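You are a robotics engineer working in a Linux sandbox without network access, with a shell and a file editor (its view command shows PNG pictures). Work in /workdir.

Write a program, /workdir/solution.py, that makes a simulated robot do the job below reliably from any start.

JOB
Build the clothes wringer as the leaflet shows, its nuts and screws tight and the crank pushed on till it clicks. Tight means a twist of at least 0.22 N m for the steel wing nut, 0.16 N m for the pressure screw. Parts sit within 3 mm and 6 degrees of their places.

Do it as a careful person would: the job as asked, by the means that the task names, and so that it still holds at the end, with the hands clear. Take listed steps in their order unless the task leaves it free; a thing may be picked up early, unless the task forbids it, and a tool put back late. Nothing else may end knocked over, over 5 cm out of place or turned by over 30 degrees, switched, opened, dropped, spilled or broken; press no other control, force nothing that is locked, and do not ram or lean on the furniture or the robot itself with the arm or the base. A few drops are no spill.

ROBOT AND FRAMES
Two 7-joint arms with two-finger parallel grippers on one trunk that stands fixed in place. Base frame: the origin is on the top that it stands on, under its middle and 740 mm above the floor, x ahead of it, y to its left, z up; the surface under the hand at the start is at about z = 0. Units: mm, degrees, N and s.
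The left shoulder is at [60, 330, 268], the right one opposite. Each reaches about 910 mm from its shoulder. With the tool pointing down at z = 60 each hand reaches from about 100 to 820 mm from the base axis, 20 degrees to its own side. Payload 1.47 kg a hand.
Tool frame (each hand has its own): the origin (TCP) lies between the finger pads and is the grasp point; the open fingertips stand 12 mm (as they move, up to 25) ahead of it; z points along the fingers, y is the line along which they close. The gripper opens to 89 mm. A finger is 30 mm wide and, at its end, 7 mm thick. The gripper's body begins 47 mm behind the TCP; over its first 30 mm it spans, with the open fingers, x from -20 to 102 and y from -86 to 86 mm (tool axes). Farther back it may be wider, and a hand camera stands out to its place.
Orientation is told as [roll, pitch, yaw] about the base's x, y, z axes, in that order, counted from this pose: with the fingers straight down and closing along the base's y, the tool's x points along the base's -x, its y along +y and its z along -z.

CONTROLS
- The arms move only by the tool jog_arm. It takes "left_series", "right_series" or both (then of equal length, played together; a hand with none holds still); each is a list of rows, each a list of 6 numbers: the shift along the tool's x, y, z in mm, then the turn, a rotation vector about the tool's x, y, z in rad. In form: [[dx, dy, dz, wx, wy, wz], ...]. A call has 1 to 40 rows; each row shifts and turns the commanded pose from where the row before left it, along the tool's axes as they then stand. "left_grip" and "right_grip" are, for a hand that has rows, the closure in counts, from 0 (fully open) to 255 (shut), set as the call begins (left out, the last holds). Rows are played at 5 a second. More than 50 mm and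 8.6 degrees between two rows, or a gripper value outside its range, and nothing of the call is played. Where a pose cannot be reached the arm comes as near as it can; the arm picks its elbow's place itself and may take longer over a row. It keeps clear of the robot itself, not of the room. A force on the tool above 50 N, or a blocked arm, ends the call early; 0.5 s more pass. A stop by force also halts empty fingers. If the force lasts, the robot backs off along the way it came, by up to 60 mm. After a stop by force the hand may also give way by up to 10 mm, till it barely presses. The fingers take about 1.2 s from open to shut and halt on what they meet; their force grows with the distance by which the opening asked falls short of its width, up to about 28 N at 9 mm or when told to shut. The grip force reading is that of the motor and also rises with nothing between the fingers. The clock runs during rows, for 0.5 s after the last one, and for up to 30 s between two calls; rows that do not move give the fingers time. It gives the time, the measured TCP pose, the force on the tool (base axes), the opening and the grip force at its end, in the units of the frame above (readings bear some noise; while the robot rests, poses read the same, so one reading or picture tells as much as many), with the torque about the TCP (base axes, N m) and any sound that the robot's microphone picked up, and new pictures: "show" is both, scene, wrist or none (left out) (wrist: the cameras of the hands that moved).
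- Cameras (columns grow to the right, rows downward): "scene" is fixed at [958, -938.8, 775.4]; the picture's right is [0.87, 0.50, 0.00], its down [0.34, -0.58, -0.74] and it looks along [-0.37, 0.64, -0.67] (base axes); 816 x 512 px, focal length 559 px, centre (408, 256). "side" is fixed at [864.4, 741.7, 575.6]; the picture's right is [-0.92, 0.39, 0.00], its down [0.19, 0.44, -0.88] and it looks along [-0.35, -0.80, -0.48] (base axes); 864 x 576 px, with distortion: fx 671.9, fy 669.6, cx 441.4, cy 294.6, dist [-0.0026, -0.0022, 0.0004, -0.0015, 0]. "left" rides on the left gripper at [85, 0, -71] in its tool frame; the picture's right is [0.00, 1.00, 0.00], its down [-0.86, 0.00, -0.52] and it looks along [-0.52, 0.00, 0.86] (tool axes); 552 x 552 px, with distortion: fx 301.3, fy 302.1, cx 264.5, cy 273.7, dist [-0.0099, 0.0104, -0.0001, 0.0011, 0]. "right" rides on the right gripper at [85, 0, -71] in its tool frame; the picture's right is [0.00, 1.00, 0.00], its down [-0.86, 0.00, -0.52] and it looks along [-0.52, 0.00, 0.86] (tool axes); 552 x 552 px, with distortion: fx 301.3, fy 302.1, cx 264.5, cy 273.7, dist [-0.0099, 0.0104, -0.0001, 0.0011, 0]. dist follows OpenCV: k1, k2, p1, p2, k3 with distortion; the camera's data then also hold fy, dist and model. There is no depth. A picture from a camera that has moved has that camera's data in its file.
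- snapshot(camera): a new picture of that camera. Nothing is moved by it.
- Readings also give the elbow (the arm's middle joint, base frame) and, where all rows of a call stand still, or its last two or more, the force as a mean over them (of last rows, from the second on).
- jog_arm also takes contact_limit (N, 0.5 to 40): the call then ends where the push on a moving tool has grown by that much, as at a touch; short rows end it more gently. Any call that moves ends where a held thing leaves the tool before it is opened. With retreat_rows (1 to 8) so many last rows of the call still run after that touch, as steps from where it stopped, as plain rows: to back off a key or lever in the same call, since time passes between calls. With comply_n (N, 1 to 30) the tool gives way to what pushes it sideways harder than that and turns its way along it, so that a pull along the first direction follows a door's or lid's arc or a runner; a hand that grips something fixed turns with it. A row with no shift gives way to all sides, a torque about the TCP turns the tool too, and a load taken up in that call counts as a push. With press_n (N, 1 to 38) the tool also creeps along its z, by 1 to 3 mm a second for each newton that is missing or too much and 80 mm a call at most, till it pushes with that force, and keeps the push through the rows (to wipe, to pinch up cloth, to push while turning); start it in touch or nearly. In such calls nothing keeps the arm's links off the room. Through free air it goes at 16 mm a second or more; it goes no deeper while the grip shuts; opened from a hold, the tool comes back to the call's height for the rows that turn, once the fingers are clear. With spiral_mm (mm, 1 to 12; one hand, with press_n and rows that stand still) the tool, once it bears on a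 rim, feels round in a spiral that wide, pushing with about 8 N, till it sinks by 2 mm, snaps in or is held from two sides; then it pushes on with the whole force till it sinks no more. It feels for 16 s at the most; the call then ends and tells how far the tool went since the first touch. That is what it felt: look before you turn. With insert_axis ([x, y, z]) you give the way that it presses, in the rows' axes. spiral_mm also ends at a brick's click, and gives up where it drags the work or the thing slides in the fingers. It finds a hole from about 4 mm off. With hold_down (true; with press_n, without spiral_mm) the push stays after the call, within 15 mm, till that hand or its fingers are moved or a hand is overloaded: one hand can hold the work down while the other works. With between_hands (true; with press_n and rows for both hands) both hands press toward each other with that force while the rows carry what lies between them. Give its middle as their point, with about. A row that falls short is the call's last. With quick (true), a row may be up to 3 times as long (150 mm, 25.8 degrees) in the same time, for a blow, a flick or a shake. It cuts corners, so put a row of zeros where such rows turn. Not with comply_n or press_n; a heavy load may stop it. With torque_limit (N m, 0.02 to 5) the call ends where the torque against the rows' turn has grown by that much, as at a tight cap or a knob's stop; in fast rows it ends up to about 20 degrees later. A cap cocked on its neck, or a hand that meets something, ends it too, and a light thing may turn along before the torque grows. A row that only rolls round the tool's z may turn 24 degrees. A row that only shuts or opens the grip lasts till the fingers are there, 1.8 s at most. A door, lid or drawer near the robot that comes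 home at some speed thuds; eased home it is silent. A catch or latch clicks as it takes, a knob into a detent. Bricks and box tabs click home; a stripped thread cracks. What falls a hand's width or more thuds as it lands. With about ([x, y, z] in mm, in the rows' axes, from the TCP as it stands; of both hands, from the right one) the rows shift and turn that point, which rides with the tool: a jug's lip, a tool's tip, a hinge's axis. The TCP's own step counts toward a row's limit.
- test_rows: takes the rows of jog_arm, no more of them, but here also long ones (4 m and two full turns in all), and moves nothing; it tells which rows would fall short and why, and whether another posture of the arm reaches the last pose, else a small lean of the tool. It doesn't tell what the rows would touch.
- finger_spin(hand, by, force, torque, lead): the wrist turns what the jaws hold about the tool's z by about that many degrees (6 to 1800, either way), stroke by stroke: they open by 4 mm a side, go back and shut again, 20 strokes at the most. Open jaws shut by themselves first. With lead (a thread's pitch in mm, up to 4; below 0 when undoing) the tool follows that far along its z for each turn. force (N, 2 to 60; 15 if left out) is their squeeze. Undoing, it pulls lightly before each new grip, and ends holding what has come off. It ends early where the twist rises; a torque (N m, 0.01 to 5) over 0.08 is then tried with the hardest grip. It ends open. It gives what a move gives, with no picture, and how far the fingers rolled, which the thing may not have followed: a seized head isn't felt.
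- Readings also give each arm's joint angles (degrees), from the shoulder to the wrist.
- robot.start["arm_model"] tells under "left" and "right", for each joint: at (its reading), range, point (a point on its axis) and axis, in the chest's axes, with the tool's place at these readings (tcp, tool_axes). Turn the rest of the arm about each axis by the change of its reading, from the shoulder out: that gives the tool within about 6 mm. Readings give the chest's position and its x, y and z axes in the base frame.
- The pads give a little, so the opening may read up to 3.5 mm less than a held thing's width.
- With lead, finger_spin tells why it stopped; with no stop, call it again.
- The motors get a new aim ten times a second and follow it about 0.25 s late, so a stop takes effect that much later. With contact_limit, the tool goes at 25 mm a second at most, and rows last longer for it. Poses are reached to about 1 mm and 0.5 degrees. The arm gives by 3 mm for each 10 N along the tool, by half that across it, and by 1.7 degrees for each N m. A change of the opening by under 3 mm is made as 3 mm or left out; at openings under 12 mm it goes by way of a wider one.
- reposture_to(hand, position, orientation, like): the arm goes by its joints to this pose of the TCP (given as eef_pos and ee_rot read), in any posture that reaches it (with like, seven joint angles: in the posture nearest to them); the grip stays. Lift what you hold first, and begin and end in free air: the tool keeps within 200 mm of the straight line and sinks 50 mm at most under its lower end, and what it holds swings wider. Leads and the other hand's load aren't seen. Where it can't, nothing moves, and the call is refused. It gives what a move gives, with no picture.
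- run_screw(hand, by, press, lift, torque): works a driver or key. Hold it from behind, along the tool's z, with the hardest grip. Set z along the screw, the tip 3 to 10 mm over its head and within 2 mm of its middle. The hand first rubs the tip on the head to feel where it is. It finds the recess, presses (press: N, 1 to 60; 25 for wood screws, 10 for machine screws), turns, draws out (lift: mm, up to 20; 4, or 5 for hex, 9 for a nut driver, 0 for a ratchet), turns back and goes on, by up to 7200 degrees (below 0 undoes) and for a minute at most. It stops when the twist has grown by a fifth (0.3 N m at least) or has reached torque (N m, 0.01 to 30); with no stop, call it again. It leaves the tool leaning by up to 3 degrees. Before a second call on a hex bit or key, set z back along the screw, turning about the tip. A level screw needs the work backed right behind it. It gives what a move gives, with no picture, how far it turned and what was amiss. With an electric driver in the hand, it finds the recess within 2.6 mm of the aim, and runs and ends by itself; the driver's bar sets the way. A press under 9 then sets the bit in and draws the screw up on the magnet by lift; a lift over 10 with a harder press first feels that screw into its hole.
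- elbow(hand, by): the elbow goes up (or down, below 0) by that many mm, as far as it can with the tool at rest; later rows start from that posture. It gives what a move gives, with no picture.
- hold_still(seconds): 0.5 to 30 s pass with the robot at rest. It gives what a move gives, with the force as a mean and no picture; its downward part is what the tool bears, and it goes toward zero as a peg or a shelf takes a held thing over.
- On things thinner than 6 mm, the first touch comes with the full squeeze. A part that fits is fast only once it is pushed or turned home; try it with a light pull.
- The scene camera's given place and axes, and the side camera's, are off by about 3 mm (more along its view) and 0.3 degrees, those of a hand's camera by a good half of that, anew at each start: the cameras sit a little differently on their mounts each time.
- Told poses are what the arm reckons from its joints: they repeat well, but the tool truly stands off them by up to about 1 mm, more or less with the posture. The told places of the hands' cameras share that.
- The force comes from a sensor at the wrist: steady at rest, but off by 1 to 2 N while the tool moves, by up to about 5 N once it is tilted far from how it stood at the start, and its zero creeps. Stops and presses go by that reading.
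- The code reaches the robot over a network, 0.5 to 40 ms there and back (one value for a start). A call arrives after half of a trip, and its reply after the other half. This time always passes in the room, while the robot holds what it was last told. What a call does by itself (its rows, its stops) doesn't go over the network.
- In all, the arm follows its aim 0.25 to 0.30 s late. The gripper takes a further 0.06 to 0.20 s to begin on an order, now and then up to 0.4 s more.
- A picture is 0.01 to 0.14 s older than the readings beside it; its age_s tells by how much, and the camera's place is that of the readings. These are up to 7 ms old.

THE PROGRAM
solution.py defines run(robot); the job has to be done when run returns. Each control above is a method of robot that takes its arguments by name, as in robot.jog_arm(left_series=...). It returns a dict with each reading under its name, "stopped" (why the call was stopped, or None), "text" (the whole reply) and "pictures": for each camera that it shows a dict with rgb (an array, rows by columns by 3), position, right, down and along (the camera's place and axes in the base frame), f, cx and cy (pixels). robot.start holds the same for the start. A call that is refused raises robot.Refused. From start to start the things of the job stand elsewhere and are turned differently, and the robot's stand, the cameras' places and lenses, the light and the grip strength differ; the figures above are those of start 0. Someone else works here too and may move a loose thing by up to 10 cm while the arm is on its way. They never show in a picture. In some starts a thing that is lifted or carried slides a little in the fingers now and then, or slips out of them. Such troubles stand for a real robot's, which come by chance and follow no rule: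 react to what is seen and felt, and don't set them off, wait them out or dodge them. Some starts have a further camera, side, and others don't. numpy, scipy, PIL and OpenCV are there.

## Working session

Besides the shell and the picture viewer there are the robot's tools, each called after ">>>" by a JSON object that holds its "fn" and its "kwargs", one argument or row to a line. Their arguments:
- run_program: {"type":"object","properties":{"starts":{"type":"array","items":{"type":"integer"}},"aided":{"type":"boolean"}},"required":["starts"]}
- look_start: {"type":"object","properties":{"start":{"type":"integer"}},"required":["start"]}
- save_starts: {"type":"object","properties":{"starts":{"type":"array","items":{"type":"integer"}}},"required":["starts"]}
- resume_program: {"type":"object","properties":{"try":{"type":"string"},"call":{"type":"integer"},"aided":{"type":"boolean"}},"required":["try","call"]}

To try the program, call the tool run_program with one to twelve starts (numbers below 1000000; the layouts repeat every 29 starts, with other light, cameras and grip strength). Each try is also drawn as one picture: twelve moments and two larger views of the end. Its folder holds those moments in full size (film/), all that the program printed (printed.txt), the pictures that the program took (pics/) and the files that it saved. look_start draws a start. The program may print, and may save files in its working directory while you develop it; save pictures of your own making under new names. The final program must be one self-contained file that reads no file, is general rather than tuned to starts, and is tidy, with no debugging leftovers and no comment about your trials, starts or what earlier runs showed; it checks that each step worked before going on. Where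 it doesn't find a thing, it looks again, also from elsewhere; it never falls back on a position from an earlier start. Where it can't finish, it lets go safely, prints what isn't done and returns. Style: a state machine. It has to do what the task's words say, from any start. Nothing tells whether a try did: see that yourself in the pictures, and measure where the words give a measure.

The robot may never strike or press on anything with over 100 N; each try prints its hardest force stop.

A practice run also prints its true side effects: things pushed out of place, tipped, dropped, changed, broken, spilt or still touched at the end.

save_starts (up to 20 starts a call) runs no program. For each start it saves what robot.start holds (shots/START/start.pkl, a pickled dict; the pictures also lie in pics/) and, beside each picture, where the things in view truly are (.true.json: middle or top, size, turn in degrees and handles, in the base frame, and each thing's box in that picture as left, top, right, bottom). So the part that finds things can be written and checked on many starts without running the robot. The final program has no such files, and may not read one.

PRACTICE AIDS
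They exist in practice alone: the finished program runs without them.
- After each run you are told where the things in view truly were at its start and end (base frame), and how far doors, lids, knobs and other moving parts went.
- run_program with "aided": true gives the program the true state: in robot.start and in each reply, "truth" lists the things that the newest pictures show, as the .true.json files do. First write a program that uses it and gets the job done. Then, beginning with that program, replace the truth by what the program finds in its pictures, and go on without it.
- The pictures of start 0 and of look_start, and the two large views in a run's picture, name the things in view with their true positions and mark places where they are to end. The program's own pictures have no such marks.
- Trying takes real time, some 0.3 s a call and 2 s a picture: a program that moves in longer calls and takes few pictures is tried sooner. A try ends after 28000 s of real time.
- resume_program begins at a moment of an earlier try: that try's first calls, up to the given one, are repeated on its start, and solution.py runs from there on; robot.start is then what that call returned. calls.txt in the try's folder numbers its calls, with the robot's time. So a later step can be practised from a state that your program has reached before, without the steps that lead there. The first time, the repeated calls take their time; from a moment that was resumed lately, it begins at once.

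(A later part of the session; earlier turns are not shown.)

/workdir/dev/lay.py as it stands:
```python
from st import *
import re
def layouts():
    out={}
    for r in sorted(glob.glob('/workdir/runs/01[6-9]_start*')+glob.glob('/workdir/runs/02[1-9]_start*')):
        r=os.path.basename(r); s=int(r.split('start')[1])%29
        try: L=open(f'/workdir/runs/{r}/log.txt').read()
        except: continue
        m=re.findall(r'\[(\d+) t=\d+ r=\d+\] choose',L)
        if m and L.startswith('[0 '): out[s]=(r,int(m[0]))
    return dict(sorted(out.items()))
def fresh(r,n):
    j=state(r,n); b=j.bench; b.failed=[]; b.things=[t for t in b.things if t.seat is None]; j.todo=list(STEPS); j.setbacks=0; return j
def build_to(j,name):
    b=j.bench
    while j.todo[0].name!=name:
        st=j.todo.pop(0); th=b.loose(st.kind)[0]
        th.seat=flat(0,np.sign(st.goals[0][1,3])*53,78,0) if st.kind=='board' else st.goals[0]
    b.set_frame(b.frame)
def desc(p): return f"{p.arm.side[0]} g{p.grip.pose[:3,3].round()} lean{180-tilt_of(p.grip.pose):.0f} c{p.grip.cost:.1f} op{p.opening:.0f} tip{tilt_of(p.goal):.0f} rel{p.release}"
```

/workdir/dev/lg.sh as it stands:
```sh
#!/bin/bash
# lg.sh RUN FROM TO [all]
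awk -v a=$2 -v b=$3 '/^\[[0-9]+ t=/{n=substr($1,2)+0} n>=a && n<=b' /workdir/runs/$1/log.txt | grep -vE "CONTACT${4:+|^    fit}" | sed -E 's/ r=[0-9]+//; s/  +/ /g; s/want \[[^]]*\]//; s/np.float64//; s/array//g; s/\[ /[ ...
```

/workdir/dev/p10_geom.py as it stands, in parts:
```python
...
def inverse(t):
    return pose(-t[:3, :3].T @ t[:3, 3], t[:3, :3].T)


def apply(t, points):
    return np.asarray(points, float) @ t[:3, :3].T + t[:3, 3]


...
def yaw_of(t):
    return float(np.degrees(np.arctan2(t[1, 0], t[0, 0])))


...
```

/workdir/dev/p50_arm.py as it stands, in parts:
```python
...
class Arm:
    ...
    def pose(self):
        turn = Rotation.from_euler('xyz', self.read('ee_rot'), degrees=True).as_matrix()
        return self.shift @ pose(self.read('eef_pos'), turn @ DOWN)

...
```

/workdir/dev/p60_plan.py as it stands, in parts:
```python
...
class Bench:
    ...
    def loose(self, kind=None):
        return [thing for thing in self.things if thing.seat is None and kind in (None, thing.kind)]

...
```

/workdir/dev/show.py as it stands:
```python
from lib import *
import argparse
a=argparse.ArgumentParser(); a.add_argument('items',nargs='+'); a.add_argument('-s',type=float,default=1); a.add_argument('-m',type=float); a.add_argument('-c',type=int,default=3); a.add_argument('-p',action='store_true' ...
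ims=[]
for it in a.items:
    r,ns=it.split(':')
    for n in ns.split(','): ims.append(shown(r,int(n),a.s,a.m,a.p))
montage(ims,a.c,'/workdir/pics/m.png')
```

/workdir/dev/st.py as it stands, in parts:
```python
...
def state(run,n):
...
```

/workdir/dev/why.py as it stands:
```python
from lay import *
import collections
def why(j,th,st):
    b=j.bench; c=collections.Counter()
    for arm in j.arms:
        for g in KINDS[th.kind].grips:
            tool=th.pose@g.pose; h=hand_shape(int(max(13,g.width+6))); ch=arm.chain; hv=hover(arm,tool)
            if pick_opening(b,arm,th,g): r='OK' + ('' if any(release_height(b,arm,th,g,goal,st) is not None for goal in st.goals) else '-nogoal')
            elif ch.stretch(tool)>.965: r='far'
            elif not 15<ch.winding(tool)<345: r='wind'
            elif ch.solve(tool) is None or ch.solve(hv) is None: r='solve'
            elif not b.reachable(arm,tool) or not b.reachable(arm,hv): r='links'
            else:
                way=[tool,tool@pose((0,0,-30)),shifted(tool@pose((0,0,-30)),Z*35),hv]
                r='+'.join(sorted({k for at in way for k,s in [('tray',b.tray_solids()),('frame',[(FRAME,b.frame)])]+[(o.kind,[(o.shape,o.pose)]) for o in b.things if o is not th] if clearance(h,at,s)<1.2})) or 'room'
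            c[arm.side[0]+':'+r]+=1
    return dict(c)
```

>>> {"fn": "run_program", "kwargs": {
  "starts": [42,47,54,56,55,48,30,31,35,37,39,44],
  "aided": true
}}

```text
start 42: the program ran to its end; ended at 1403 s after 651 calls; force stops 0; side effects: none; picture: runs/024_start42/film.png
truly, at the start (base frame, mm): wringer frame middle [452.0, -219.0, 104.0], turned 92.0 degrees; drip pan middle [516.0, 8.0, 14.0], turned 174.0 degrees; plain roller middle [544.0, -426.0, 24.0], turned 88.0 degrees; crank roller middle [541.0, -498.0, 24.0], turned 88.0 degrees; brass bearing middle [654.0, -570.0, 14.0], turned 88.0 degrees; saddle block middle [517.0, -555.0, 18.0], turned 15.0 degrees; coil spring middle [600.0, -208.0, 16.0], turned 90.0 degrees; feed board middle [537.0, -632.0, 20.0], turned 178.0 degrees; brass bearing middle [579.0, -568.0, 14.0], turned 88.0 degrees; saddle block middle [424.0, -563.0, 18.0], turned 88.0 degrees; coil spring middle [660.0, -208.0, 16.0], turned 90.0 degrees; feed board middle [538.0, 218.0, 20.0], turned 174.0 degrees; pressure bar middle [523.0, 76.0, 20.0], turned 174.0 degrees; top beam middle [531.0, 145.0, 22.0], turned 174.0 degrees; steel wing nut middle [660.0, -320.0, 14.0], turned 90.0 degrees; pressure screw middle [602.0, -320.0, 29.0], turned 90.0 degrees
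truly, at the end (base frame, mm): wringer frame middle [452.0, -219.0, 104.0], turned 92.0 degrees; drip pan middle [451.0, -219.0, 22.0], turned -87.0 degrees; plain roller middle [453.0, -220.0, 70.0], turned -178.0 degrees; crank roller middle [451.0, -207.0, 110.0], turned -178.0 degrees; brass bearing middle [448.0, -101.0, 66.0], turned 92.0 degrees; saddle block middle [447.0, -102.0, 136.0], turned 92.0 degrees; coil spring middle [457.0, -339.0, 150.0], turned 90.0 degrees; feed board middle [505.0, -217.0, 78.0], turned 92.0 degrees; brass bearing middle [456.0, -337.0, 66.0], turned 92.0 degrees; saddle block middle [456.0, -338.0, 136.0], turned 92.0 degrees; coil spring middle [446.0, -103.0, 150.0], turned 91.0 degrees; feed board middle [399.0, -222.0, 78.0], turned 92.0 degrees; pressure bar middle [452.0, -219.0, 168.0], turned -88.0 degrees; top beam middle [451.0, -220.0, 192.0], turned -88.0 degrees; steel wing nut middle [467.0, -101.0, 210.0], turned 134.0 degrees; pressure screw middle [449.0, -162.0, 201.0], turned 163.0 degrees
END ('finish', None) calls 651 t 1402.8 real 9142

start 47: the program ran to its end; ended at 1572 s after 790 calls; force stops 0; side effects: none; picture: runs/024_start47/film.png
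truly, at the start (base frame, mm): wringer frame middle [462.0, -197.0, 104.0], turned 93.0 degrees; drip pan middle [507.0, 5.0, 14.0], turned 179.0 degrees; plain roller middle [532.0, -436.0, 24.0], turned 89.0 degrees; crank roller middle [530.0, -508.0, 24.0], turned 89.0 degrees; brass bearing middle [636.0, -574.0, 14.0], turned 137.0 degrees; saddle block middle [510.0, -574.0, 18.0], turned -5.0 degrees; coil spring middle [599.0, -204.0, 16.0], turned 88.0 degrees; feed board middle [528.0, -642.0, 20.0], turned 179.0 degrees; brass bearing middle [569.0, -578.0, 14.0], turned 89.0 degrees; saddle block middle [414.0, -574.0, 18.0], turned 89.0 degrees; coil spring middle [659.0, -206.0, 16.0], turned 88.0 degrees; feed board middle [512.0, 216.0, 20.0], turned 179.0 degrees; pressure bar middle [509.0, 74.0, 20.0], turned 179.0 degrees; top beam middle [510.0, 143.0, 22.0], turned 179.0 degrees; steel wing nut middle [656.0, -317.0, 14.0], turned 88.0 degrees; pressure screw middle [598.0, -316.0, 29.0], turned 88.0 degrees
truly, at the end (base frame, mm): wringer frame middle [462.0, -197.0, 104.0], turned 93.0 degrees; drip pan middle [462.0, -195.0, 22.0], turned 93.0 degrees; plain roller middle [463.0, -198.0, 70.0], turned -177.0 degrees; crank roller middle [461.0, -185.0, 110.0], turned -177.0 degrees; brass bearing middle [457.0, -79.0, 66.0], turned 93.0 degrees; saddle block middle [456.0, -80.0, 136.0], turned 93.0 degrees; coil spring middle [468.0, -315.0, 150.0], turned 89.0 degrees; feed board middle [515.0, -195.0, 78.0], turned 93.0 degrees; brass bearing middle [468.0, -315.0, 66.0], turned 93.0 degrees; saddle block middle [468.0, -315.0, 136.0], turned 93.0 degrees; coil spring middle [458.0, -80.0, 150.0], turned 89.0 degrees; feed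 board middle [410.0, -200.0, 78.0], turned 93.0 degrees; pressure bar middle [462.0, -197.0, 168.0], turned -87.0 degrees; top beam middle [462.0, -196.0, 192.0], turned -87.0 degrees; steel wing nut middle [447.0, -316.0, 210.0], turned 107.0 degrees; pressure screw middle [459.0, -138.0, 201.0], turned 162.0 degrees
END ('finish', None) calls 790 t 1572.2 real 9946

start 54: the program ran to its end; ended at 1430 s after 662 calls; force stops 0; side effects: none; picture: runs/024_start54/film.png
truly, at the start (base frame, mm): wringer frame middle [456.0, -201.0, 104.0], turned 93.0 degrees; drip pan middle [545.0, 5.0, 14.0], turned -179.0 degrees; plain roller middle [513.0, -433.0, 24.0], turned 91.0 degrees; crank roller middle [513.0, -505.0, 24.0], turned 91.0 degrees; brass bearing middle [629.0, -572.0, 14.0], turned 91.0 degrees; saddle block middle [474.0, -574.0, 18.0], turned 91.0 degrees; coil spring middle [601.0, -200.0, 16.0], turned 86.0 degrees; feed board middle [515.0, -638.0, 20.0], turned -179.0 degrees; brass bearing middle [554.0, -573.0, 14.0], turned 91.0 degrees; saddle block middle [399.0, -574.0, 18.0], turned 91.0 degrees; coil spring middle [661.0, -204.0, 16.0], turned 86.0 degrees; feed board middle [541.0, 216.0, 20.0], turned -179.0 degrees; pressure bar middle [543.0, 74.0, 20.0], turned -179.0 degrees; top beam middle [542.0, 143.0, 22.0], turned -179.0 degrees; steel wing nut middle [653.0, -316.0, 14.0], turned 86.0 degrees; pressure screw middle [595.0, -312.0, 29.0], turned 86.0 degrees
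truly, at the end (base frame, mm): wringer frame middle [456.0, -201.0, 104.0], turned 93.0 degrees; drip pan middle [456.0, -201.0, 22.0], turned -87.0 degrees; plain roller middle [457.0, -203.0, 70.0], turned -177.0 degrees; crank roller middle [455.0, -189.0, 110.0], turned -177.0 degrees; brass bearing middle [450.0, -83.0, 66.0], turned 93.0 degrees; saddle block middle [463.0, -320.0, 136.0], turned 93.0 degrees; coil spring middle [462.0, -319.0, 150.0], turned 75.0 degrees; feed board middle [509.0, -199.0, 78.0], turned 93.0 degrees; brass bearing middle [463.0, -319.0, 66.0], turned 93.0 degrees; saddle block middle [450.0, -84.0, 136.0], turned 93.0 degrees; coil spring middle [450.0, -84.0, 150.0], turned 84.0 degrees; feed board middle [404.0, -205.0, 78.0], turned 93.0 degrees; pressure bar middle [456.0, -200.0, 168.0], turned -87.0 degrees; top beam middle [456.0, -201.0, 192.0], turned -87.0 degrees; steel wing nut middle [442.0, -320.0, 210.0], turned 104.0 degrees; pressure screw middle [453.0, -143.0, 201.0], turned 164.0 degrees
END ('finish', None) calls 662 t 1430.0 real 8945

start 56: the program ran to its end; ended at 1409 s after 663 calls; force stops 0; side effects: none; picture: runs/024_start56/film.png
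truly, at the start (base frame, mm): wringer frame middle [462.0, -221.0, 104.0], turned 90.0 degrees; drip pan middle [514.0, 4.0, 14.0], turned 178.0 degrees; plain roller middle [519.0, -435.0, 24.0], turned 90.0 degrees; crank roller middle [518.0, -506.0, 24.0], turned 90.0 degrees; brass bearing middle [633.0, -576.0, 14.0], turned 90.0 degrees; saddle block middle [464.0, -570.0, 18.0], turned -80.0 degrees; coil spring middle [597.0, -217.0, 16.0], turned 88.0 degrees; feed board middle [535.0, -648.0, 21.0], turned 170.0 degrees; brass bearing middle [558.0, -575.0, 14.0], turned 90.0 degrees; saddle block middle [403.0, -574.0, 18.0], turned 90.0 degrees; coil spring middle [657.0, -219.0, 16.0], turned 88.0 degrees; feed board middle [519.0, 215.0, 20.0], turned 178.0 degrees; pressure bar middle [516.0, 73.0, 20.0], turned 178.0 degrees; top beam middle [517.0, 142.0, 22.0], turned 178.0 degrees; steel wing nut middle [653.0, -331.0, 14.0], turned 88.0 degrees; pressure screw middle [595.0, -329.0, 29.0], turned 88.0 degrees
truly, at the end (base frame, mm): wringer frame middle [462.0, -221.0, 104.0], turned 90.0 degrees; drip pan middle [461.0, -220.0, 22.0], turned -90.0 degrees; plain roller middle [462.0, -221.0, 70.0], turned 180.0 degrees; crank roller middle [461.0, -208.0, 110.0], turned 180.0 degrees; brass bearing middle [463.0, -103.0, 66.0], turned 90.0 degrees; saddle block middle [462.0, -103.0, 136.0], turned 90.0 degrees; coil spring middle [461.0, -340.0, 150.0], turned 89.0 degrees; feed board middle [514.0, -221.0, 78.0], turned 90.0 degrees; brass bearing middle [461.0, -339.0, 66.0], turned 90.0 degrees; saddle block middle [461.0, -339.0, 136.0], turned 90.0 degrees; coil spring middle [463.0, -103.0, 150.0], turned 86.0 degrees; feed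 board middle [409.0, -220.0, 78.0], turned 90.0 degrees; pressure bar middle [461.0, -220.0, 168.0], turned -90.0 degrees; top beam middle [462.0, -220.0, 192.0], turned -90.0 degrees; steel wing nut middle [483.0, -103.0, 210.0], turned 127.0 degrees; pressure screw middle [463.0, -162.0, 201.0], turned 161.0 degrees
END ('finish', None) calls 663 t 1409.1 real 9003

start 55: the program ran to its end; ended at 1514 s after 730 calls; force stops 0; side effects: none; picture: runs/024_start55/film.png
truly, at the start (base frame, mm): wringer frame middle [472.0, -199.0, 104.0], turned 88.0 degrees; drip pan middle [542.0, 16.0, 14.0], turned -176.0 degrees; plain roller middle [535.0, -424.0, 24.0], turned 85.0 degrees; crank roller middle [529.0, -496.0, 24.0], turned 85.0 degrees; brass bearing middle [622.0, -576.0, 14.0], turned -2.0 degrees; saddle block middle [466.0, -550.0, 18.0], turned -31.0 degrees; coil spring middle [600.0, -208.0, 16.0], turned 90.0 degrees; feed board middle [480.0, -643.0, 22.0], turned 169.0 degrees; brass bearing middle [563.0, -568.0, 14.0], turned 85.0 degrees; saddle block middle [409.0, -555.0, 18.0], turned 85.0 degrees; coil spring middle [660.0, -208.0, 16.0], turned 90.0 degrees; feed board middle [529.0, 226.0, 20.0], turned -176.0 degrees; pressure bar middle [538.0, 84.0, 20.0], turned -176.0 degrees; top beam middle [534.0, 153.0, 22.0], turned -176.0 degrees; steel wing nut middle [660.0, -320.0, 14.0], turned 90.0 degrees; pressure screw middle [602.0, -320.0, 29.0], turned 90.0 degrees
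truly, at the end (base frame, mm): wringer frame middle [472.0, -199.0, 104.0], turned 88.0 degrees; drip pan middle [472.0, -197.0, 22.0], turned -92.0 degrees; plain roller middle [471.0, -200.0, 70.0], turned 178.0 degrees; crank roller middle [472.0, -186.0, 110.0], turned 177.0 degrees; brass bearing middle [476.0, -82.0, 66.0], turned 88.0 degrees; saddle block middle [476.0, -82.0, 136.0], turned -92.0 degrees; coil spring middle [468.0, -318.0, 150.0], turned 88.0 degrees; feed board middle [524.0, -202.0, 78.0], turned 88.0 degrees; brass bearing middle [467.0, -318.0, 66.0], turned 88.0 degrees; saddle block middle [467.0, -318.0, 136.0], turned 88.0 degrees; coil spring middle [477.0, -81.0, 150.0], turned 90.0 degrees; feed board middle [419.0, -196.0, 78.0], turned 88.0 degrees; pressure bar middle [472.0, -199.0, 168.0], turned -92.0 degrees; top beam middle [471.0, -199.0, 192.0], turned -92.0 degrees; steel wing nut middle [447.0, -316.0, 210.0], turned 95.0 degrees; pressure screw middle [474.0, -141.0, 201.0], turned 157.0 degrees
END ('finish', None) calls 730 t 1513.7 real 9920

start 48: the program ran to its end; ended at 1605 s after 745 calls; force stops 0; side effects: none; picture: runs/024_start48/film.png
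truly, at the start (base frame, mm): wringer frame middle [451.0, -224.0, 104.0], turned 90.0 degrees; drip pan middle [525.0, 4.0, 14.0], turned 180.0 degrees; plain roller middle [523.0, -441.0, 24.0], turned 88.0 degrees; crank roller middle [520.0, -513.0, 24.0], turned 88.0 degrees; brass bearing middle [632.0, -586.0, 14.0], turned 88.0 degrees; saddle block middle [477.0, -580.0, 18.0], turned 88.0 degrees; coil spring middle [609.0, -201.0, 16.0], turned 85.0 degrees; feed board middle [515.0, -647.0, 20.0], turned 178.0 degrees; brass bearing middle [557.0, -583.0, 14.0], turned 88.0 degrees; saddle block middle [402.0, -577.0, 18.0], turned 88.0 degrees; coil spring middle [669.0, -206.0, 16.0], turned 85.0 degrees; feed board middle [505.0, 235.0, 22.0], turned 10.0 degrees; pressure bar middle [525.0, 73.0, 20.0], turned -180.0 degrees; top beam middle [525.0, 142.0, 22.0], turned -180.0 degrees; steel wing nut middle [660.0, -318.0, 14.0], turned 85.0 degrees; pressure screw middle [602.0, -313.0, 29.0], turned 85.0 degrees
truly, at the end (base frame, mm): wringer frame middle [451.0, -224.0, 104.0], turned 90.0 degrees; drip pan middle [451.0, -223.0, 22.0], turned -90.0 degrees; plain roller middle [452.0, -226.0, 70.0], turned 180.0 degrees; crank roller middle [451.0, -211.0, 110.0], turned 180.0 degrees; brass bearing middle [452.0, -106.0, 66.0], turned 90.0 degrees; saddle block middle [451.0, -342.0, 136.0], turned 90.0 degrees; coil spring middle [452.0, -342.0, 150.0], turned 79.0 degrees; feed board middle [504.0, -223.0, 78.0], turned 90.0 degrees; brass bearing middle [451.0, -342.0, 66.0], turned 90.0 degrees; saddle block middle [451.0, -106.0, 136.0], turned 90.0 degrees; coil spring middle [452.0, -106.0, 150.0], turned 79.0 degrees; feed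 board middle [399.0, -223.0, 78.0], turned -90.0 degrees; pressure bar middle [451.0, -224.0, 168.0], turned -90.0 degrees; top beam middle [451.0, -223.0, 192.0], turned -90.0 degrees; steel wing nut middle [431.0, -342.0, 210.0], turned 105.0 degrees; pressure screw middle [450.0, -165.0, 201.0], turned 158.0 degrees
END ('finish', None) calls 745 t 1605.0 real 10202

start 30: the program ran to its end; ended at 1584 s after 789 calls; force stops 0; side effects: none; picture: runs/024_start30/film.png
truly, at the start (base frame, mm): wringer frame middle [446.0, -176.0, 104.0], turned 87.0 degrees; drip pan middle [525.0, 43.0, 14.0], turned -180.0 degrees; plain roller middle [531.0, -377.0, 24.0], turned 90.0 degrees; crank roller middle [531.0, -449.0, 24.0], turned 90.0 degrees; brass bearing middle [646.0, -518.0, 14.0], turned 90.0 degrees; saddle block middle [513.0, -510.0, 18.0], turned -95.0 degrees; coil spring middle [603.0, -165.0, 16.0], turned 93.0 degrees; feed board middle [531.0, -583.0, 20.0], turned -180.0 degrees; brass bearing middle [571.0, -518.0, 14.0], turned 90.0 degrees; saddle block middle [455.0, -521.0, 18.0], turned 8.0 degrees; coil spring middle [663.0, -162.0, 16.0], turned 93.0 degrees; feed board middle [592.0, 248.0, 19.0], turned 0.0 degrees; pressure bar middle [525.0, 112.0, 20.0], turned -180.0 degrees; top beam middle [525.0, 181.0, 22.0], turned -180.0 degrees; steel wing nut middle [668.0, -274.0, 14.0], turned 93.0 degrees; pressure screw middle [610.0, -277.0, 29.0], turned 93.0 degrees
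truly, at the end (base frame, mm): wringer frame middle [446.0, -176.0, 104.0], turned 87.0 degrees; drip pan middle [446.0, -175.0, 22.0], turned -93.0 degrees; plain roller middle [447.0, -177.0, 70.0], turned 177.0 degrees; crank roller middle [446.0, -164.0, 110.0], turned 177.0 degrees; brass bearing middle [452.0, -58.0, 66.0], turned 87.0 degrees; saddle block middle [439.0, -294.0, 136.0], turned -93.0 degrees; coil spring middle [438.0, -294.0, 150.0], turned 94.0 degrees; feed board middle [393.0, -174.0, 78.0], turned -93.0 degrees; brass bearing middle [440.0, -294.0, 66.0], turned 87.0 degrees; saddle block middle [451.0, -58.0, 136.0], turned 87.0 degrees; coil spring middle [452.0, -59.0, 150.0], turned 93.0 degrees; feed board middle [498.0, -179.0, 78.0], turned 87.0 degrees; pressure bar middle [445.0, -176.0, 168.0], turned -93.0 degrees; top beam middle [446.0, -177.0, 192.0], turned 87.0 degrees; steel wing nut middle [420.0, -293.0, 210.0], turned 95.0 degrees; pressure screw middle [449.0, -119.0, 201.0], turned 155.0 degrees
END ('finish', None) calls 789 t 1583.5 real 10037

start 31: the program ran to its end; ended at 1482 s after 711 calls; force stops 0; side effects: none; picture: runs/024_start31/film.png
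truly, at the start (base frame, mm): wringer frame middle [447.0, -210.0, 104.0], turned 91.0 degrees; drip pan middle [527.0, 15.0, 14.0], turned -175.0 degrees; plain roller middle [536.0, -424.0, 24.0], turned 86.0 degrees; crank roller middle [531.0, -496.0, 24.0], turned 86.0 degrees; brass bearing middle [642.0, -572.0, 14.0], turned 86.0 degrees; saddle block middle [487.0, -561.0, 18.0], turned 86.0 degrees; coil spring middle [594.0, -204.0, 16.0], turned 92.0 degrees; feed board middle [523.0, -629.0, 20.0], turned 176.0 degrees; brass bearing middle [567.0, -567.0, 14.0], turned 86.0 degrees; saddle block middle [394.0, -546.0, 18.0], turned -164.0 degrees; coil spring middle [654.0, -201.0, 16.0], turned 92.0 degrees; feed board middle [507.0, 225.0, 20.0], turned -175.0 degrees; pressure bar middle [521.0, 84.0, 20.0], turned -175.0 degrees; top beam middle [514.0, 153.0, 22.0], turned -175.0 degrees; steel wing nut middle [658.0, -313.0, 14.0], turned 92.0 degrees; pressure screw middle [600.0, -315.0, 29.0], turned 92.0 degrees
truly, at the end (base frame, mm): wringer frame middle [447.0, -210.0, 104.0], turned 91.0 degrees; drip pan middle [448.0, -209.0, 22.0], turned -89.0 degrees; plain roller middle [446.0, -211.0, 70.0], turned -179.0 degrees; crank roller middle [447.0, -198.0, 110.0], turned -179.0 degrees; brass bearing middle [445.0, -93.0, 66.0], turned 91.0 degrees; saddle block middle [448.0, -329.0, 136.0], turned 91.0 degrees; coil spring middle [447.0, -329.0, 150.0], turned 95.0 degrees; feed board middle [499.0, -211.0, 78.0], turned 91.0 degrees; brass bearing middle [448.0, -328.0, 66.0], turned 91.0 degrees; saddle block middle [445.0, -93.0, 136.0], turned -89.0 degrees; coil spring middle [445.0, -93.0, 150.0], turned 101.0 degrees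; feed board middle [394.0, -212.0, 78.0], turned 91.0 degrees; pressure bar middle [446.0, -211.0, 168.0], turned -89.0 degrees; top beam middle [447.0, -210.0, 192.0], turned -89.0 degrees; steel wing nut middle [466.0, -92.0, 210.0], turned -45.0 degrees; pressure screw middle [447.0, -152.0, 201.0], turned -20.0 degrees
END ('finish', None) calls 711 t 1481.7 real 9704

start 35: the program ran to its end; ended at 1460 s after 723 calls; force stops 0; side effects: none; picture: runs/024_start35/film.png
truly, at the start (base frame, mm): wringer frame middle [450.0, -214.0, 104.0], turned 81.0 degrees; drip pan middle [551.0, 12.0, 14.0], turned -176.0 degrees; plain roller middle [516.0, -434.0, 24.0], turned 93.0 degrees; crank roller middle [520.0, -506.0, 24.0], turned 93.0 degrees; brass bearing middle [638.0, -568.0, 14.0], turned 93.0 degrees; saddle block middle [483.0, -576.0, 18.0], turned 93.0 degrees; coil spring middle [612.0, -206.0, 16.0], turned 86.0 degrees; feed board middle [526.0, -639.0, 20.0], turned -177.0 degrees; brass bearing middle [563.0, -572.0, 14.0], turned 93.0 degrees; saddle block middle [408.0, -580.0, 18.0], turned 93.0 degrees; coil spring middle [672.0, -210.0, 16.0], turned 86.0 degrees; feed board middle [484.0, 245.0, 22.0], turned 168.0 degrees; pressure bar middle [546.0, 81.0, 20.0], turned -176.0 degrees; top beam middle [542.0, 150.0, 22.0], turned -176.0 degrees; steel wing nut middle [664.0, -322.0, 14.0], turned 86.0 degrees; pressure screw middle [607.0, -318.0, 29.0], turned 86.0 degrees
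truly, at the end (base frame, mm): wringer frame middle [450.0, -214.0, 104.0], turned 81.0 degrees; drip pan middle [450.0, -212.0, 22.0], turned -99.0 degrees; plain roller middle [450.0, -215.0, 70.0], turned 171.0 degrees; crank roller middle [452.0, -201.0, 110.0], turned 171.0 degrees; brass bearing middle [469.0, -98.0, 66.0], turned 81.0 degrees; saddle block middle [432.0, -331.0, 136.0], turned 81.0 degrees; coil spring middle [432.0, -332.0, 150.0], turned 69.0 degrees; feed board middle [502.0, -223.0, 78.0], turned 81.0 degrees; brass bearing middle [432.0, -331.0, 66.0], turned 81.0 degrees; saddle block middle [468.0, -98.0, 136.0], turned 81.0 degrees; coil spring middle [469.0, -97.0, 150.0], turned 74.0 degrees; feed board middle [398.0, -206.0, 78.0], turned 81.0 degrees; pressure bar middle [450.0, -214.0, 168.0], turned -99.0 degrees; top beam middle [450.0, -214.0, 192.0], turned -99.0 degrees; steel wing nut middle [412.0, -327.0, 210.0], turned 92.0 degrees; pressure screw middle [458.0, -157.0, 201.0], turned 150.0 degrees
END ('finish', None) calls 723 t 1460.0 real 9319

start 37: the program ran to its end; ended at 229 s after 75 calls; force stops 0; side effects: none; picture: runs/024_start37/film.png
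truly, at the start (base frame, mm): wringer frame middle [441.0, -11.0, 104.0], turned 87.0 degrees; drip pan middle [520.0, 204.0, 14.0], turned -179.0 degrees; plain roller middle [530.0, -228.0, 24.0], turned 95.0 degrees; crank roller middle [536.0, -300.0, 24.0], turned 95.0 degrees; brass bearing middle [656.0, -359.0, 14.0], turned 95.0 degrees; saddle block middle [501.0, -372.0, 18.0], turned 95.0 degrees; coil spring middle [607.0, -10.0, 16.0], turned 91.0 degrees; feed board middle [512.0, -464.0, 22.0], turned -14.0 degrees; brass bearing middle [581.0, -365.0, 14.0], turned 95.0 degrees; saddle block middle [427.0, -378.0, 18.0], turned 95.0 degrees; coil spring middle [667.0, -9.0, 16.0], turned 91.0 degrees; feed board middle [516.0, 415.0, 20.0], turned -179.0 degrees; pressure bar middle [519.0, 273.0, 20.0], turned -179.0 degrees; top beam middle [517.0, 342.0, 22.0], turned -179.0 degrees; steel wing nut middle [669.0, -121.0, 14.0], turned 91.0 degrees; pressure screw middle [611.0, -122.0, 29.0], turned 91.0 degrees
truly, at the end (base frame, mm): wringer frame middle [441.0, -11.0, 104.0], turned 87.0 degrees; drip pan middle [514.0, 198.0, 14.0], turned 179.0 degrees; plain roller middle [530.0, -228.0, 24.0], turned 95.0 degrees; crank roller middle [536.0, -300.0, 24.0], turned 95.0 degrees; brass bearing middle [656.0, -359.0, 14.0], turned 95.0 degrees; saddle block middle [501.0, -372.0, 18.0], turned 95.0 degrees; coil spring middle [607.0, -10.0, 16.0], turned 91.0 degrees; feed board middle [512.0, -464.0, 22.0], turned -14.0 degrees; brass bearing middle [581.0, -365.0, 14.0], turned 95.0 degrees; saddle block middle [427.0, -378.0, 18.0], turned 95.0 degrees; coil spring middle [667.0, -9.0, 16.0], turned 91.0 degrees; feed board middle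 [516.0, 415.0, 20.0], turned -179.0 degrees; pressure bar middle [519.0, 273.0, 20.0], turned -179.0 degrees; top beam middle [517.0, 342.0, 22.0], turned -179.0 degrees; steel wing nut middle [669.0, -121.0, 14.0], turned 91.0 degrees; pressure screw middle [611.0, -122.0, 29.0], turned 91.0 degrees
END ('finish', 'drip pan') calls 75 t 229.1 real 978

start 39: the program ran to its end; ended at 1538 s after 770 calls; force stops 0; side effects: none; picture: runs/024_start39/film.png
truly, at the start (base frame, mm): wringer frame middle [444.0, -209.0, 104.0], turned 88.0 degrees; drip pan middle [516.0, 5.0, 14.0], turned -179.0 degrees; plain roller middle [536.0, -433.0, 24.0], turned 86.0 degrees; crank roller middle [531.0, -505.0, 24.0], turned 86.0 degrees; brass bearing middle [645.0, -622.0, 14.0], turned 154.0 degrees; saddle block middle [484.0, -596.0, 18.0], turned 81.0 degrees; coil spring middle [600.0, -208.0, 16.0], turned 90.0 degrees; feed board middle [466.0, -663.0, 22.0], turned 176.0 degrees; brass bearing middle [567.0, -576.0, 14.0], turned 86.0 degrees; saddle block middle [412.0, -566.0, 18.0], turned 86.0 degrees; coil spring middle [660.0, -208.0, 16.0], turned 90.0 degrees; feed board middle [512.0, 216.0, 20.0], turned -179.0 degrees; pressure bar middle [514.0, 74.0, 20.0], turned -179.0 degrees; top beam middle [513.0, 143.0, 22.0], turned -179.0 degrees; steel wing nut middle [660.0, -320.0, 14.0], turned 90.0 degrees; pressure screw middle [602.0, -320.0, 29.0], turned 90.0 degrees
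truly, at the end (base frame, mm): wringer frame middle [444.0, -209.0, 104.0], turned 88.0 degrees; drip pan middle [445.0, -208.0, 22.0], turned -92.0 degrees; plain roller middle [445.0, -209.0, 70.0], turned 178.0 degrees; crank roller middle [444.0, -197.0, 110.0], turned 178.0 degrees; brass bearing middle [449.0, -91.0, 66.0], turned -92.0 degrees; saddle block middle [439.0, -328.0, 136.0], turned 88.0 degrees; coil spring middle [440.0, -327.0, 150.0], turned 88.0 degrees; feed board middle [497.0, -212.0, 78.0], turned -92.0 degrees; brass bearing middle [440.0, -327.0, 66.0], turned 88.0 degrees; saddle block middle [449.0, -92.0, 136.0], turned 88.0 degrees; coil spring middle [450.0, -92.0, 150.0], turned 87.0 degrees; feed board middle [392.0, -208.0, 78.0], turned 88.0 degrees; pressure bar middle [444.0, -209.0, 168.0], turned -92.0 degrees; top beam middle [445.0, -208.0, 192.0], turned -92.0 degrees; steel wing nut middle [419.0, -326.0, 210.0], turned 94.0 degrees; pressure screw middle [447.0, -150.0, 201.0], turned 158.0 degrees
END ('finish', None) calls 770 t 1538.1 real 9982

start 44: the program ran to its end; ended at 190 s after 66 calls; force stops 0; side effects: none; picture: runs/024_start44/film.png
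truly, at the start (base frame, mm): wringer frame middle [458.0, -202.0, 104.0], turned -82.0 degrees; drip pan middle [525.0, 4.0, 14.0], turned 180.0 degrees; plain roller middle [490.0, -444.0, 24.0], turned 100.0 degrees; crank roller middle [502.0, -515.0, 24.0], turned 100.0 degrees; brass bearing middle [627.0, -564.0, 14.0], turned 100.0 degrees; saddle block middle [474.0, -589.0, 18.0], turned 100.0 degrees; coil spring middle [610.0, -204.0, 16.0], turned 90.0 degrees; feed board middle [524.0, -647.0, 20.0], turned -170.0 degrees; brass bearing middle [553.0, -576.0, 14.0], turned 100.0 degrees; saddle block middle [400.0, -602.0, 18.0], turned 100.0 degrees; coil spring middle [670.0, -205.0, 16.0], turned 90.0 degrees; feed board middle [480.0, 226.0, 22.0], turned 0.0 degrees; pressure bar middle [525.0, 73.0, 20.0], turned 180.0 degrees; top beam middle [525.0, 142.0, 22.0], turned 180.0 degrees; steel wing nut middle [670.0, -317.0, 14.0], turned 90.0 degrees; pressure screw middle [612.0, -317.0, 29.0], turned 90.0 degrees
truly, at the end (base frame, mm): wringer frame middle [458.0, -202.0, 104.0], turned -82.0 degrees; drip pan middle [470.0, -2.0, 14.0], turned -180.0 degrees; plain roller middle [490.0, -444.0, 24.0], turned 100.0 degrees; crank roller middle [502.0, -515.0, 24.0], turned 100.0 degrees; brass bearing middle [627.0, -564.0, 14.0], turned 100.0 degrees; saddle block middle [474.0, -589.0, 18.0], turned 100.0 degrees; coil spring middle [610.0, -204.0, 16.0], turned 90.0 degrees; feed board middle [524.0, -647.0, 20.0], turned -170.0 degrees; brass bearing middle [553.0, -576.0, 14.0], turned 100.0 degrees; saddle block middle [400.0, -602.0, 18.0], turned 100.0 degrees; coil spring middle [670.0, -205.0, 16.0], turned 90.0 degrees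; feed board middle [480.0, 226.0, 22.0], turned 0.0 degrees; pressure bar middle [525.0, 73.0, 20.0], turned 180.0 degrees; top beam middle [525.0, 142.0, 22.0], turned 180.0 degrees; steel wing nut middle [670.0, -317.0, 14.0], turned 90.0 degrees; pressure screw middle [612.0, -317.0, 29.0], turned 90.0 degrees
END ('finish', 'drip pan') calls 66 t 189.7 real 820
```

```bash
cd /workdir/dev; ./lg.sh 024_start37 24 80 | head -70; echo ======; ./lg.sh 024_start44 24 80 | head -60
```

```text
[26 t=85] choose: drip pan 
[26 t=85] approach: drip pan ('left', ([-22. , 0. , 25.58]), (1.0), 64.0, 0.0, True, 0)
 fit v29 pan d [-1.33 0.22 0.26 0.17 -0.73 -0.22] like 0.57
 fit v29 pan d [-0.51 0.13 0.04 -0.41 -0.3 -0.23] like 0.57
 fit v29 pan d [-0.15 -0.01 -0.01 -0.01 -0.04 0.05] like 0.58
 fit v31 pan d [-4.35 -1.04 -2.44 0.17 -0.46 -0.04] like 0.53
 fit v31 pan d [0.27 -0.13 0.33 -0.43 -0.28 -0.12] like 0.45
 fit v31 pan d [-0.25 0.03 0.01 -0.01 -0.1 0.12] like 0.45
 TRUTH pan in frame [219. -68.2 14.] yaw -179.0 tilt 0 minus mine [1.1 -0.9 -0.] frame err [-0. 0.3] 87.2
[31 t=106] take: drip pan 
[34 t=112] carry: drip pan (50.2, ([0.5 , -0.3 , -1.1 , 0.05, 0.08, -0.01]))
 #35 jog_arm stopped in row 9 (left hand): the held thing left the tool; the commanded pose is now the measured one ['heard: thud']
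Setback: the left arm did not arrive: stopped in row 9 (left hand): the held thing left the tool; the commanded pose is now the measured one
[35 t=114] recover: drip pan 
[37 t=117] search: drip pan 
 fit v39 pan d [-0.48 -0.41 -0.02 -0. 0. -0.09] like 0.58
 took in [('pan', 1.04, [513.0, 199.0, 14.0])] missing []
[39 t=121] choose: drip pan 
[39 t=121] search: drip pan 
 fit v41 pan d [-0.4 -0.33 -0.02 -0. 0. -0.06] like 0.58
 took in [('pan', 0.68, [513.0, 199.0, 14.0])] missing []
[41 t=124] choose: drip pan 
[41 t=124] search: drip pan 
 took in [] missing ['pan']
[43 t=126] choose: drip pan 
[43 t=126] search: drip pan 
 took in [] missing ['pan']
[45 t=132] choose: drip pan 
[45 t=132] search: drip pan 
 took in [] missing ['pan']
[48 t=141] choose: drip pan 
[48 t=141] search: drip pan 
 took in [] missing ['pan']
[51 t=151] choose: drip pan 
[51 t=151] search: drip pan 
 took in [] missing ['pan']
[54 t=161] choose: drip pan 
[54 t=161] search: drip pan 
 took in [('pan', 0.61, [567.0, 193.0, 15.0])] missing []
[57 t=170] choose: drip pan 
[57 t=170] approach: drip pan ('left', ([-22. , 0. , 25.58]), (1.0), 64.0, 0.0, True, 0)
 fit v59 pan d [0.26 3.69 0.53 0. -0.24 -1.86] like 0.27
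 fit v59 pan d [0.16 0.46 -1.37 -0.1 -0.54 -0.76] like 0.25
Setback: the pan is no longer where it was
[59 t=178] recover: drip pan 
[61 t=180] search: drip pan 
 took in [] missing ['pan']
[63 t=184] choose: drip pan 
[63 t=184] search: drip pan 
 took in [] missing ['pan']
[66 t=195] choose: drip pan 
[66 t=195] search: drip pan 
 took in [] missing ['pan', 'spring']
[68 t=203] choose: drip pan 
[68 t=203] search: drip pan 
 fit v71 spring d [-0.17 -0.79 0. 0.01 0. -0.] like 0.38
 took in [('spring', 0.62, [626.0, 377.0, 4.0])] missing ['pan']
[71 t=214] choose: drip pan 
[71 t=214] search: drip pan 
 took in [] missing ['pan']
[74 t=225] choose: drip pan 
[74 t=225] search: drip pan 
No pan is to be found that can be taken.
[74 t=225] finish: drip pan 
Not done: drip pan, right bearing, left bearing, plain roller, crank roller, right saddle, left saddle, right spring, left spring, pressure bar, top beam, right wing nut,
END ('finish', 'drip pan') calls 75 t 229.1 real 978
======
[27 t=84] choose: drip pan 
[27 t=84] approach: drip pan ('right', ([-22. , 0. , 25.58]), (1.0), 64.0, 0.0, True, 0)
 fit v29 pan d [1.62 0.15 1.47 0.12 -0.8 -1.02] like 0.61
 fit v29 pan d [0.65 0.71 -0.44 -0.46 -0.45 -0.66] like 0.59
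 fit v29 pan d [-0.19 -0.36 -0.04 -0.01 -0.06 0.04] like 0.57
 fit v31 pan d [-0.92 -8.37 -1.53 -0.01 -0.68 0.22] like 0.29
 fit v31 pan d [-0.1 0.24 -0.52 -0.47 -0.45 -0.05] like 0.17
 fit v31 pan d [0.03 0.01 -0.08 0.01 -0. 0.07] like 0.24
Setback: the pan is no longer where it was
[31 t=100] recover: drip pan 
[34 t=104] search: drip pan 
 fit v36 pan d [-1.42 -0.37 0. 0. -0. -0.02] like 0.62
 took in [('pan', 1.17, [471.0, -1.0, 14.0])] missing []
[36 t=107] choose: drip pan 
[36 t=107] search: drip pan 
 fit v38 pan d [-1.44 -0.34 0. 0. -0.01 0.03] like 0.62
 took in [('pan', 0.76, [471.0, -1.0, 14.0])] missing []
[38 t=110] choose: drip pan 
[38 t=110] search: drip pan 
 fit v40 pan d [0.88 -0.17 0. 0. 0. 0.14] like 0.36
 took in [('pan', 0.69, [511.0, -1.0, 14.0])] missing []
[40 t=113] choose: drip pan 
[40 t=113] search: drip pan 
 took in [] missing ['pan']
[42 t=117] choose: drip pan 
[42 t=117] search: drip pan 
 took in [] missing ['pan']
[44 t=121] choose: drip pan 
[44 t=121] search: drip pan 
 took in [] missing ['pan']
[46 t=128] choose: drip pan 
[46 t=128] search: drip pan 
 took in [] missing ['pan']
[49 t=139] choose: drip pan 
[49 t=139] search: drip pan 
 took in [] missing ['pan']
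[52 t=147] choose: drip pan 
[52 t=147] search: drip pan 
 took in [] missing ['pan']
[54 t=151] choose: drip pan 
[54 t=151] search: drip pan 
 took in [] missing ['pan']
[56 t=158] choose: drip pan 
[56 t=158] search: drip pan 
 took in [] missing ['pan']
[58 t=164] choose: drip pan 
[58 t=164] search: drip pan 
 took in [] missing ['pan']
[61 t=173] choose: drip pan 
[61 t=173] search: drip pan 
 elbow {'hand': 'right', 'by': 23.396921997362938} -> [-44.9, -402.0, 536.8]
 took in [] missing ['pan']
[65 t=183] choose: drip pan 
[65 t=183] search: drip pan 
No pan is to be found that can be taken.
[65 t=183] finish: drip pan 
Not done: drip pan, right bearing, left bearing, plain roller, crank roller, right saddle, left saddle, right spring, left spring, pressure bar, top beam, right wing nut,
END ('finish', 'drip pan') calls 66 t 189.7 real 820
```

```bash
cd /workdir/runs; for s in 42 47 54 56 55 48 30 31 35 39; do echo "== $s"; grep -E "Setback|does not|Not done|is to be|leant|hang_crank|rub_board|measure_fr|heard|grip_anew|INSPECT crank l" 024_start$s/log.txt | sed -E 's/ r=[0-9]+//; s/; the commanded pose.*//' | cut -c1-150; grep -c try_beside 024_start$s/log.txt; done
```

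```text
== 42
    INSPECT crank like 0.74 [ 4.89 -0.07  0.04  0.52  1.26  5.98]
   #642 jog_arm  ['heard: snap']
    INSPECT crank like 0.79 [ 0.41 -0.15  0.78  1.52  0.48 -0.97]
2
== 47
    INSPECT crank like 0.89 [ 1.68  0.17 -0.11  4.4   3.03  3.22]
[756 t=1502] hang_crank: crank 
    INSPECT crank like 0.87 [ 1.51 -0.01 -0.51  0.83  0.54  4.83]
   #781 jog_arm  ['heard: snap']
    INSPECT crank like 0.89 [ 0.19 -0.21 -0.01 -0.37 -0.5  -1.24]
13
== 54
    INSPECT crank like 0.88 [2.7  0.51 0.54 6.07 2.86 3.99]
[627 t=1357] hang_crank: crank 
    INSPECT crank like 0.85 [3.   0.27 0.06 0.99 2.57 4.56]
   #653 jog_arm  ['heard: snap']
    INSPECT crank like 0.88 [ 0.95  0.01  0.44  0.65 -0.2  -1.02]
2
== 56
    INSPECT crank like 0.94 [3.76 0.38 0.27 3.92 1.84 4.01]
[623 t=1332] hang_crank: crank 
    INSPECT crank like 0.86 [ 4.11  0.31 -0.92  3.52  3.36  4.18]
   #653 jog_arm  ['heard: snap']
    INSPECT crank like 0.86 [ 0.53 -0.04  0.23  2.28  0.02 -0.89]
0
== 55
    INSPECT crank like 0.80 [ 3.52  0.18  0.1  17.97  2.35  4.84]
[699 t=1445] hang_crank: crank 
    INSPECT crank like 0.82 [ 3.5  -0.07 -0.44  0.67  1.14  5.47]
   #722 jog_arm  ['heard: snap']
    INSPECT crank like 0.86 [ 0.71  0.39  0.94  1.2  -0.94 -0.76]
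6
== 48
Setback: the right arm did not arrive: stopped in row 4 (right hand): the held thing left the tool
Setback: the right arm was stopped: stopped in row 4 (right hand): the held thing left the tool
Setback: the right arm did not arrive: stopped in row 1 (right hand): the held thing left the tool
Setback: the right arm was stopped: stopped in row 4 (right hand): the held thing left the tool
[632 t=1390] rub_board: near feed board 
    INSPECT crank like 0.86 [ 2.79  0.43 -0.34  8.51  3.45  4.42]
[711 t=1532] hang_crank: crank 
    INSPECT crank like 0.86 [ 2.93  0.41 -0.13  0.66  1.27  6.02]
   #736 jog_arm  ['heard: snap']
    INSPECT crank like 0.85 [-0.03 -0.19  1.19  0.74  0.36 -0.91]
2
== 30
    INSPECT crank like 0.84 [ 0.73  0.29  0.1  10.35  2.71  3.28]
[754 t=1511] hang_crank: crank 
    INSPECT crank like 0.87 [ 1.49  0.1  -0.57  3.13  2.78  3.85]
   #779 jog_arm  ['heard: snap']
    INSPECT crank like 0.93 [ 0.27  0.39 -0.26  1.6   0.4  -0.77]
8
== 31
Setback: the spring is no longer where it was
    INSPECT crank like 0.94 [2.87 0.33 0.24 3.18 2.31 4.79]
[675 t=1408] hang_crank: crank 
    INSPECT crank like 0.84 [ 2.47  0.27 -1.02  2.52  1.9   4.43]
   #703 jog_arm  ['heard: snap']
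    INSPECT crank like 0.83 [-0.4  -0.12 -0.09  1.99 -0.23 -1.25]
6
== 35
Setback: the top beam has slid in the fingers
    INSPECT crank like 0.92 [-0.14  0.14  0.68  4.03  1.49  0.33]
[686 t=1388] hang_crank: crank 
    INSPECT crank like 0.98 [0.25 0.02 0.79 1.05 1.9  0.59]
   #714 jog_arm  ['heard: snap']
    INSPECT crank like 0.95 [-0.69 -0.07  1.35  1.53 -0.25 -0.43]
2
== 39
    INSPECT crank like 0.82 [ 1.34 -0.04  0.19  3.69  3.03  2.17]
[734 t=1464] hang_crank: crank 
    INSPECT crank like 0.90 [ 1.72  0.36 -0.16  1.88  2.5   4.1 ]
   #758 jog_arm  ['heard: snap']
    INSPECT crank like 0.86 [ 0.84 -0.05  1.06  0.99  0.4  -0.73]
13
```

```bash
cd /workdir/dev; cat > t73.py <<'EOF'
from why import *
for r,n in (('024_start37',39),('024_start44',36)):
    j=state(r,n); b=j.bench; th=b.loose('pan')[0]
    print(th.pose[:3,3],yaw_of(th.pose),{k:(v[:2,3],yaw_of(v)) for k,v in b.trays.items()}, apply(inverse(b.trays[1]),th.pose[:3,3]))
    print(why(j,th,j.todo[0]))
EOF
python t73.py; python show.py 024_start37:39 024_start44:36 -s 1.5 -p -c 2; cat t59.py
```

```text
from why import *
import sys,collections
rng=np.random.default_rng(int(sys.argv[1])); res=collections.defaultdict(collections.Counter); T=collections.defaultdict(list); bad=[]
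names=['drip pan','right bearing','left bearing','plain roller','crank roller','right saddle','left saddle','right spring','left spring','pressure bar','top beam','right wing nut','left wing nut','right pressure screw','near feed board','crank']
for s,(r,n) in list(layouts().items())[int(sys.argv[1])::int(sys.argv[2])]:
    j=fresh(r,n); b=j.bench
    if b.missing(): continue
    for name in (sys.argv[3].split(',') if len(sys.argv)>3 else names):
        build_to(j,name); st=j.todo[0]; th=b.loose(st.kind)[0]; home=th.pose; done=0
        for _ in range(300):
            a=rng.uniform(0,6.28); d=rng.uniform(40,100); xy=home[:2,3]+d*np.array([np.cos(a),np.sin(a)]); yaw=yaw_of(home)+rng.uniform(-25,25)
            ps=[flat(*xy,f-th.shape.low[2],yaw) for f in (0,4,14)]
            ps=[p for p in ps if clearance(th.shape,shifted(p,Z*1.5),b.tray_solids())>0.5]
            if not ps or clearance(th.shape,ps[0],b.solids(th))<4 or (ps[0][2,3]+th.shape.low[2]>10 and not st.long) or xy[0]>690: continue
            th.pose=ps[0]; t0=time.time()
            k='direct' if make_plan(b,j.arms,[th],st) else 'detour' if make_detour(b,j.arms,[th],st) else 'none'
            T[st.kind].append(time.time()-t0); res[st.kind][k]+=1; done+=1
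            if k=='none': bad.append((s,name,th.pose[:3,3].round().tolist(),round(yaw_of(th.pose)),why(j,th,st)))
            if done==5: break
        th.pose=home
for k in res: print(k,dict(res[k]),'max t %.1f'%max(T[k]))
for x in bad: print(x)Traceback (most recent call last):
  File "/workdir/dev/t73.py", line 3, in <module>
    j=state(r,n); b=j.bench; th=b.loose('pan')[0]
                                ~~~~~~~~~~~~~~^^^
IndexError: list index out of range
```

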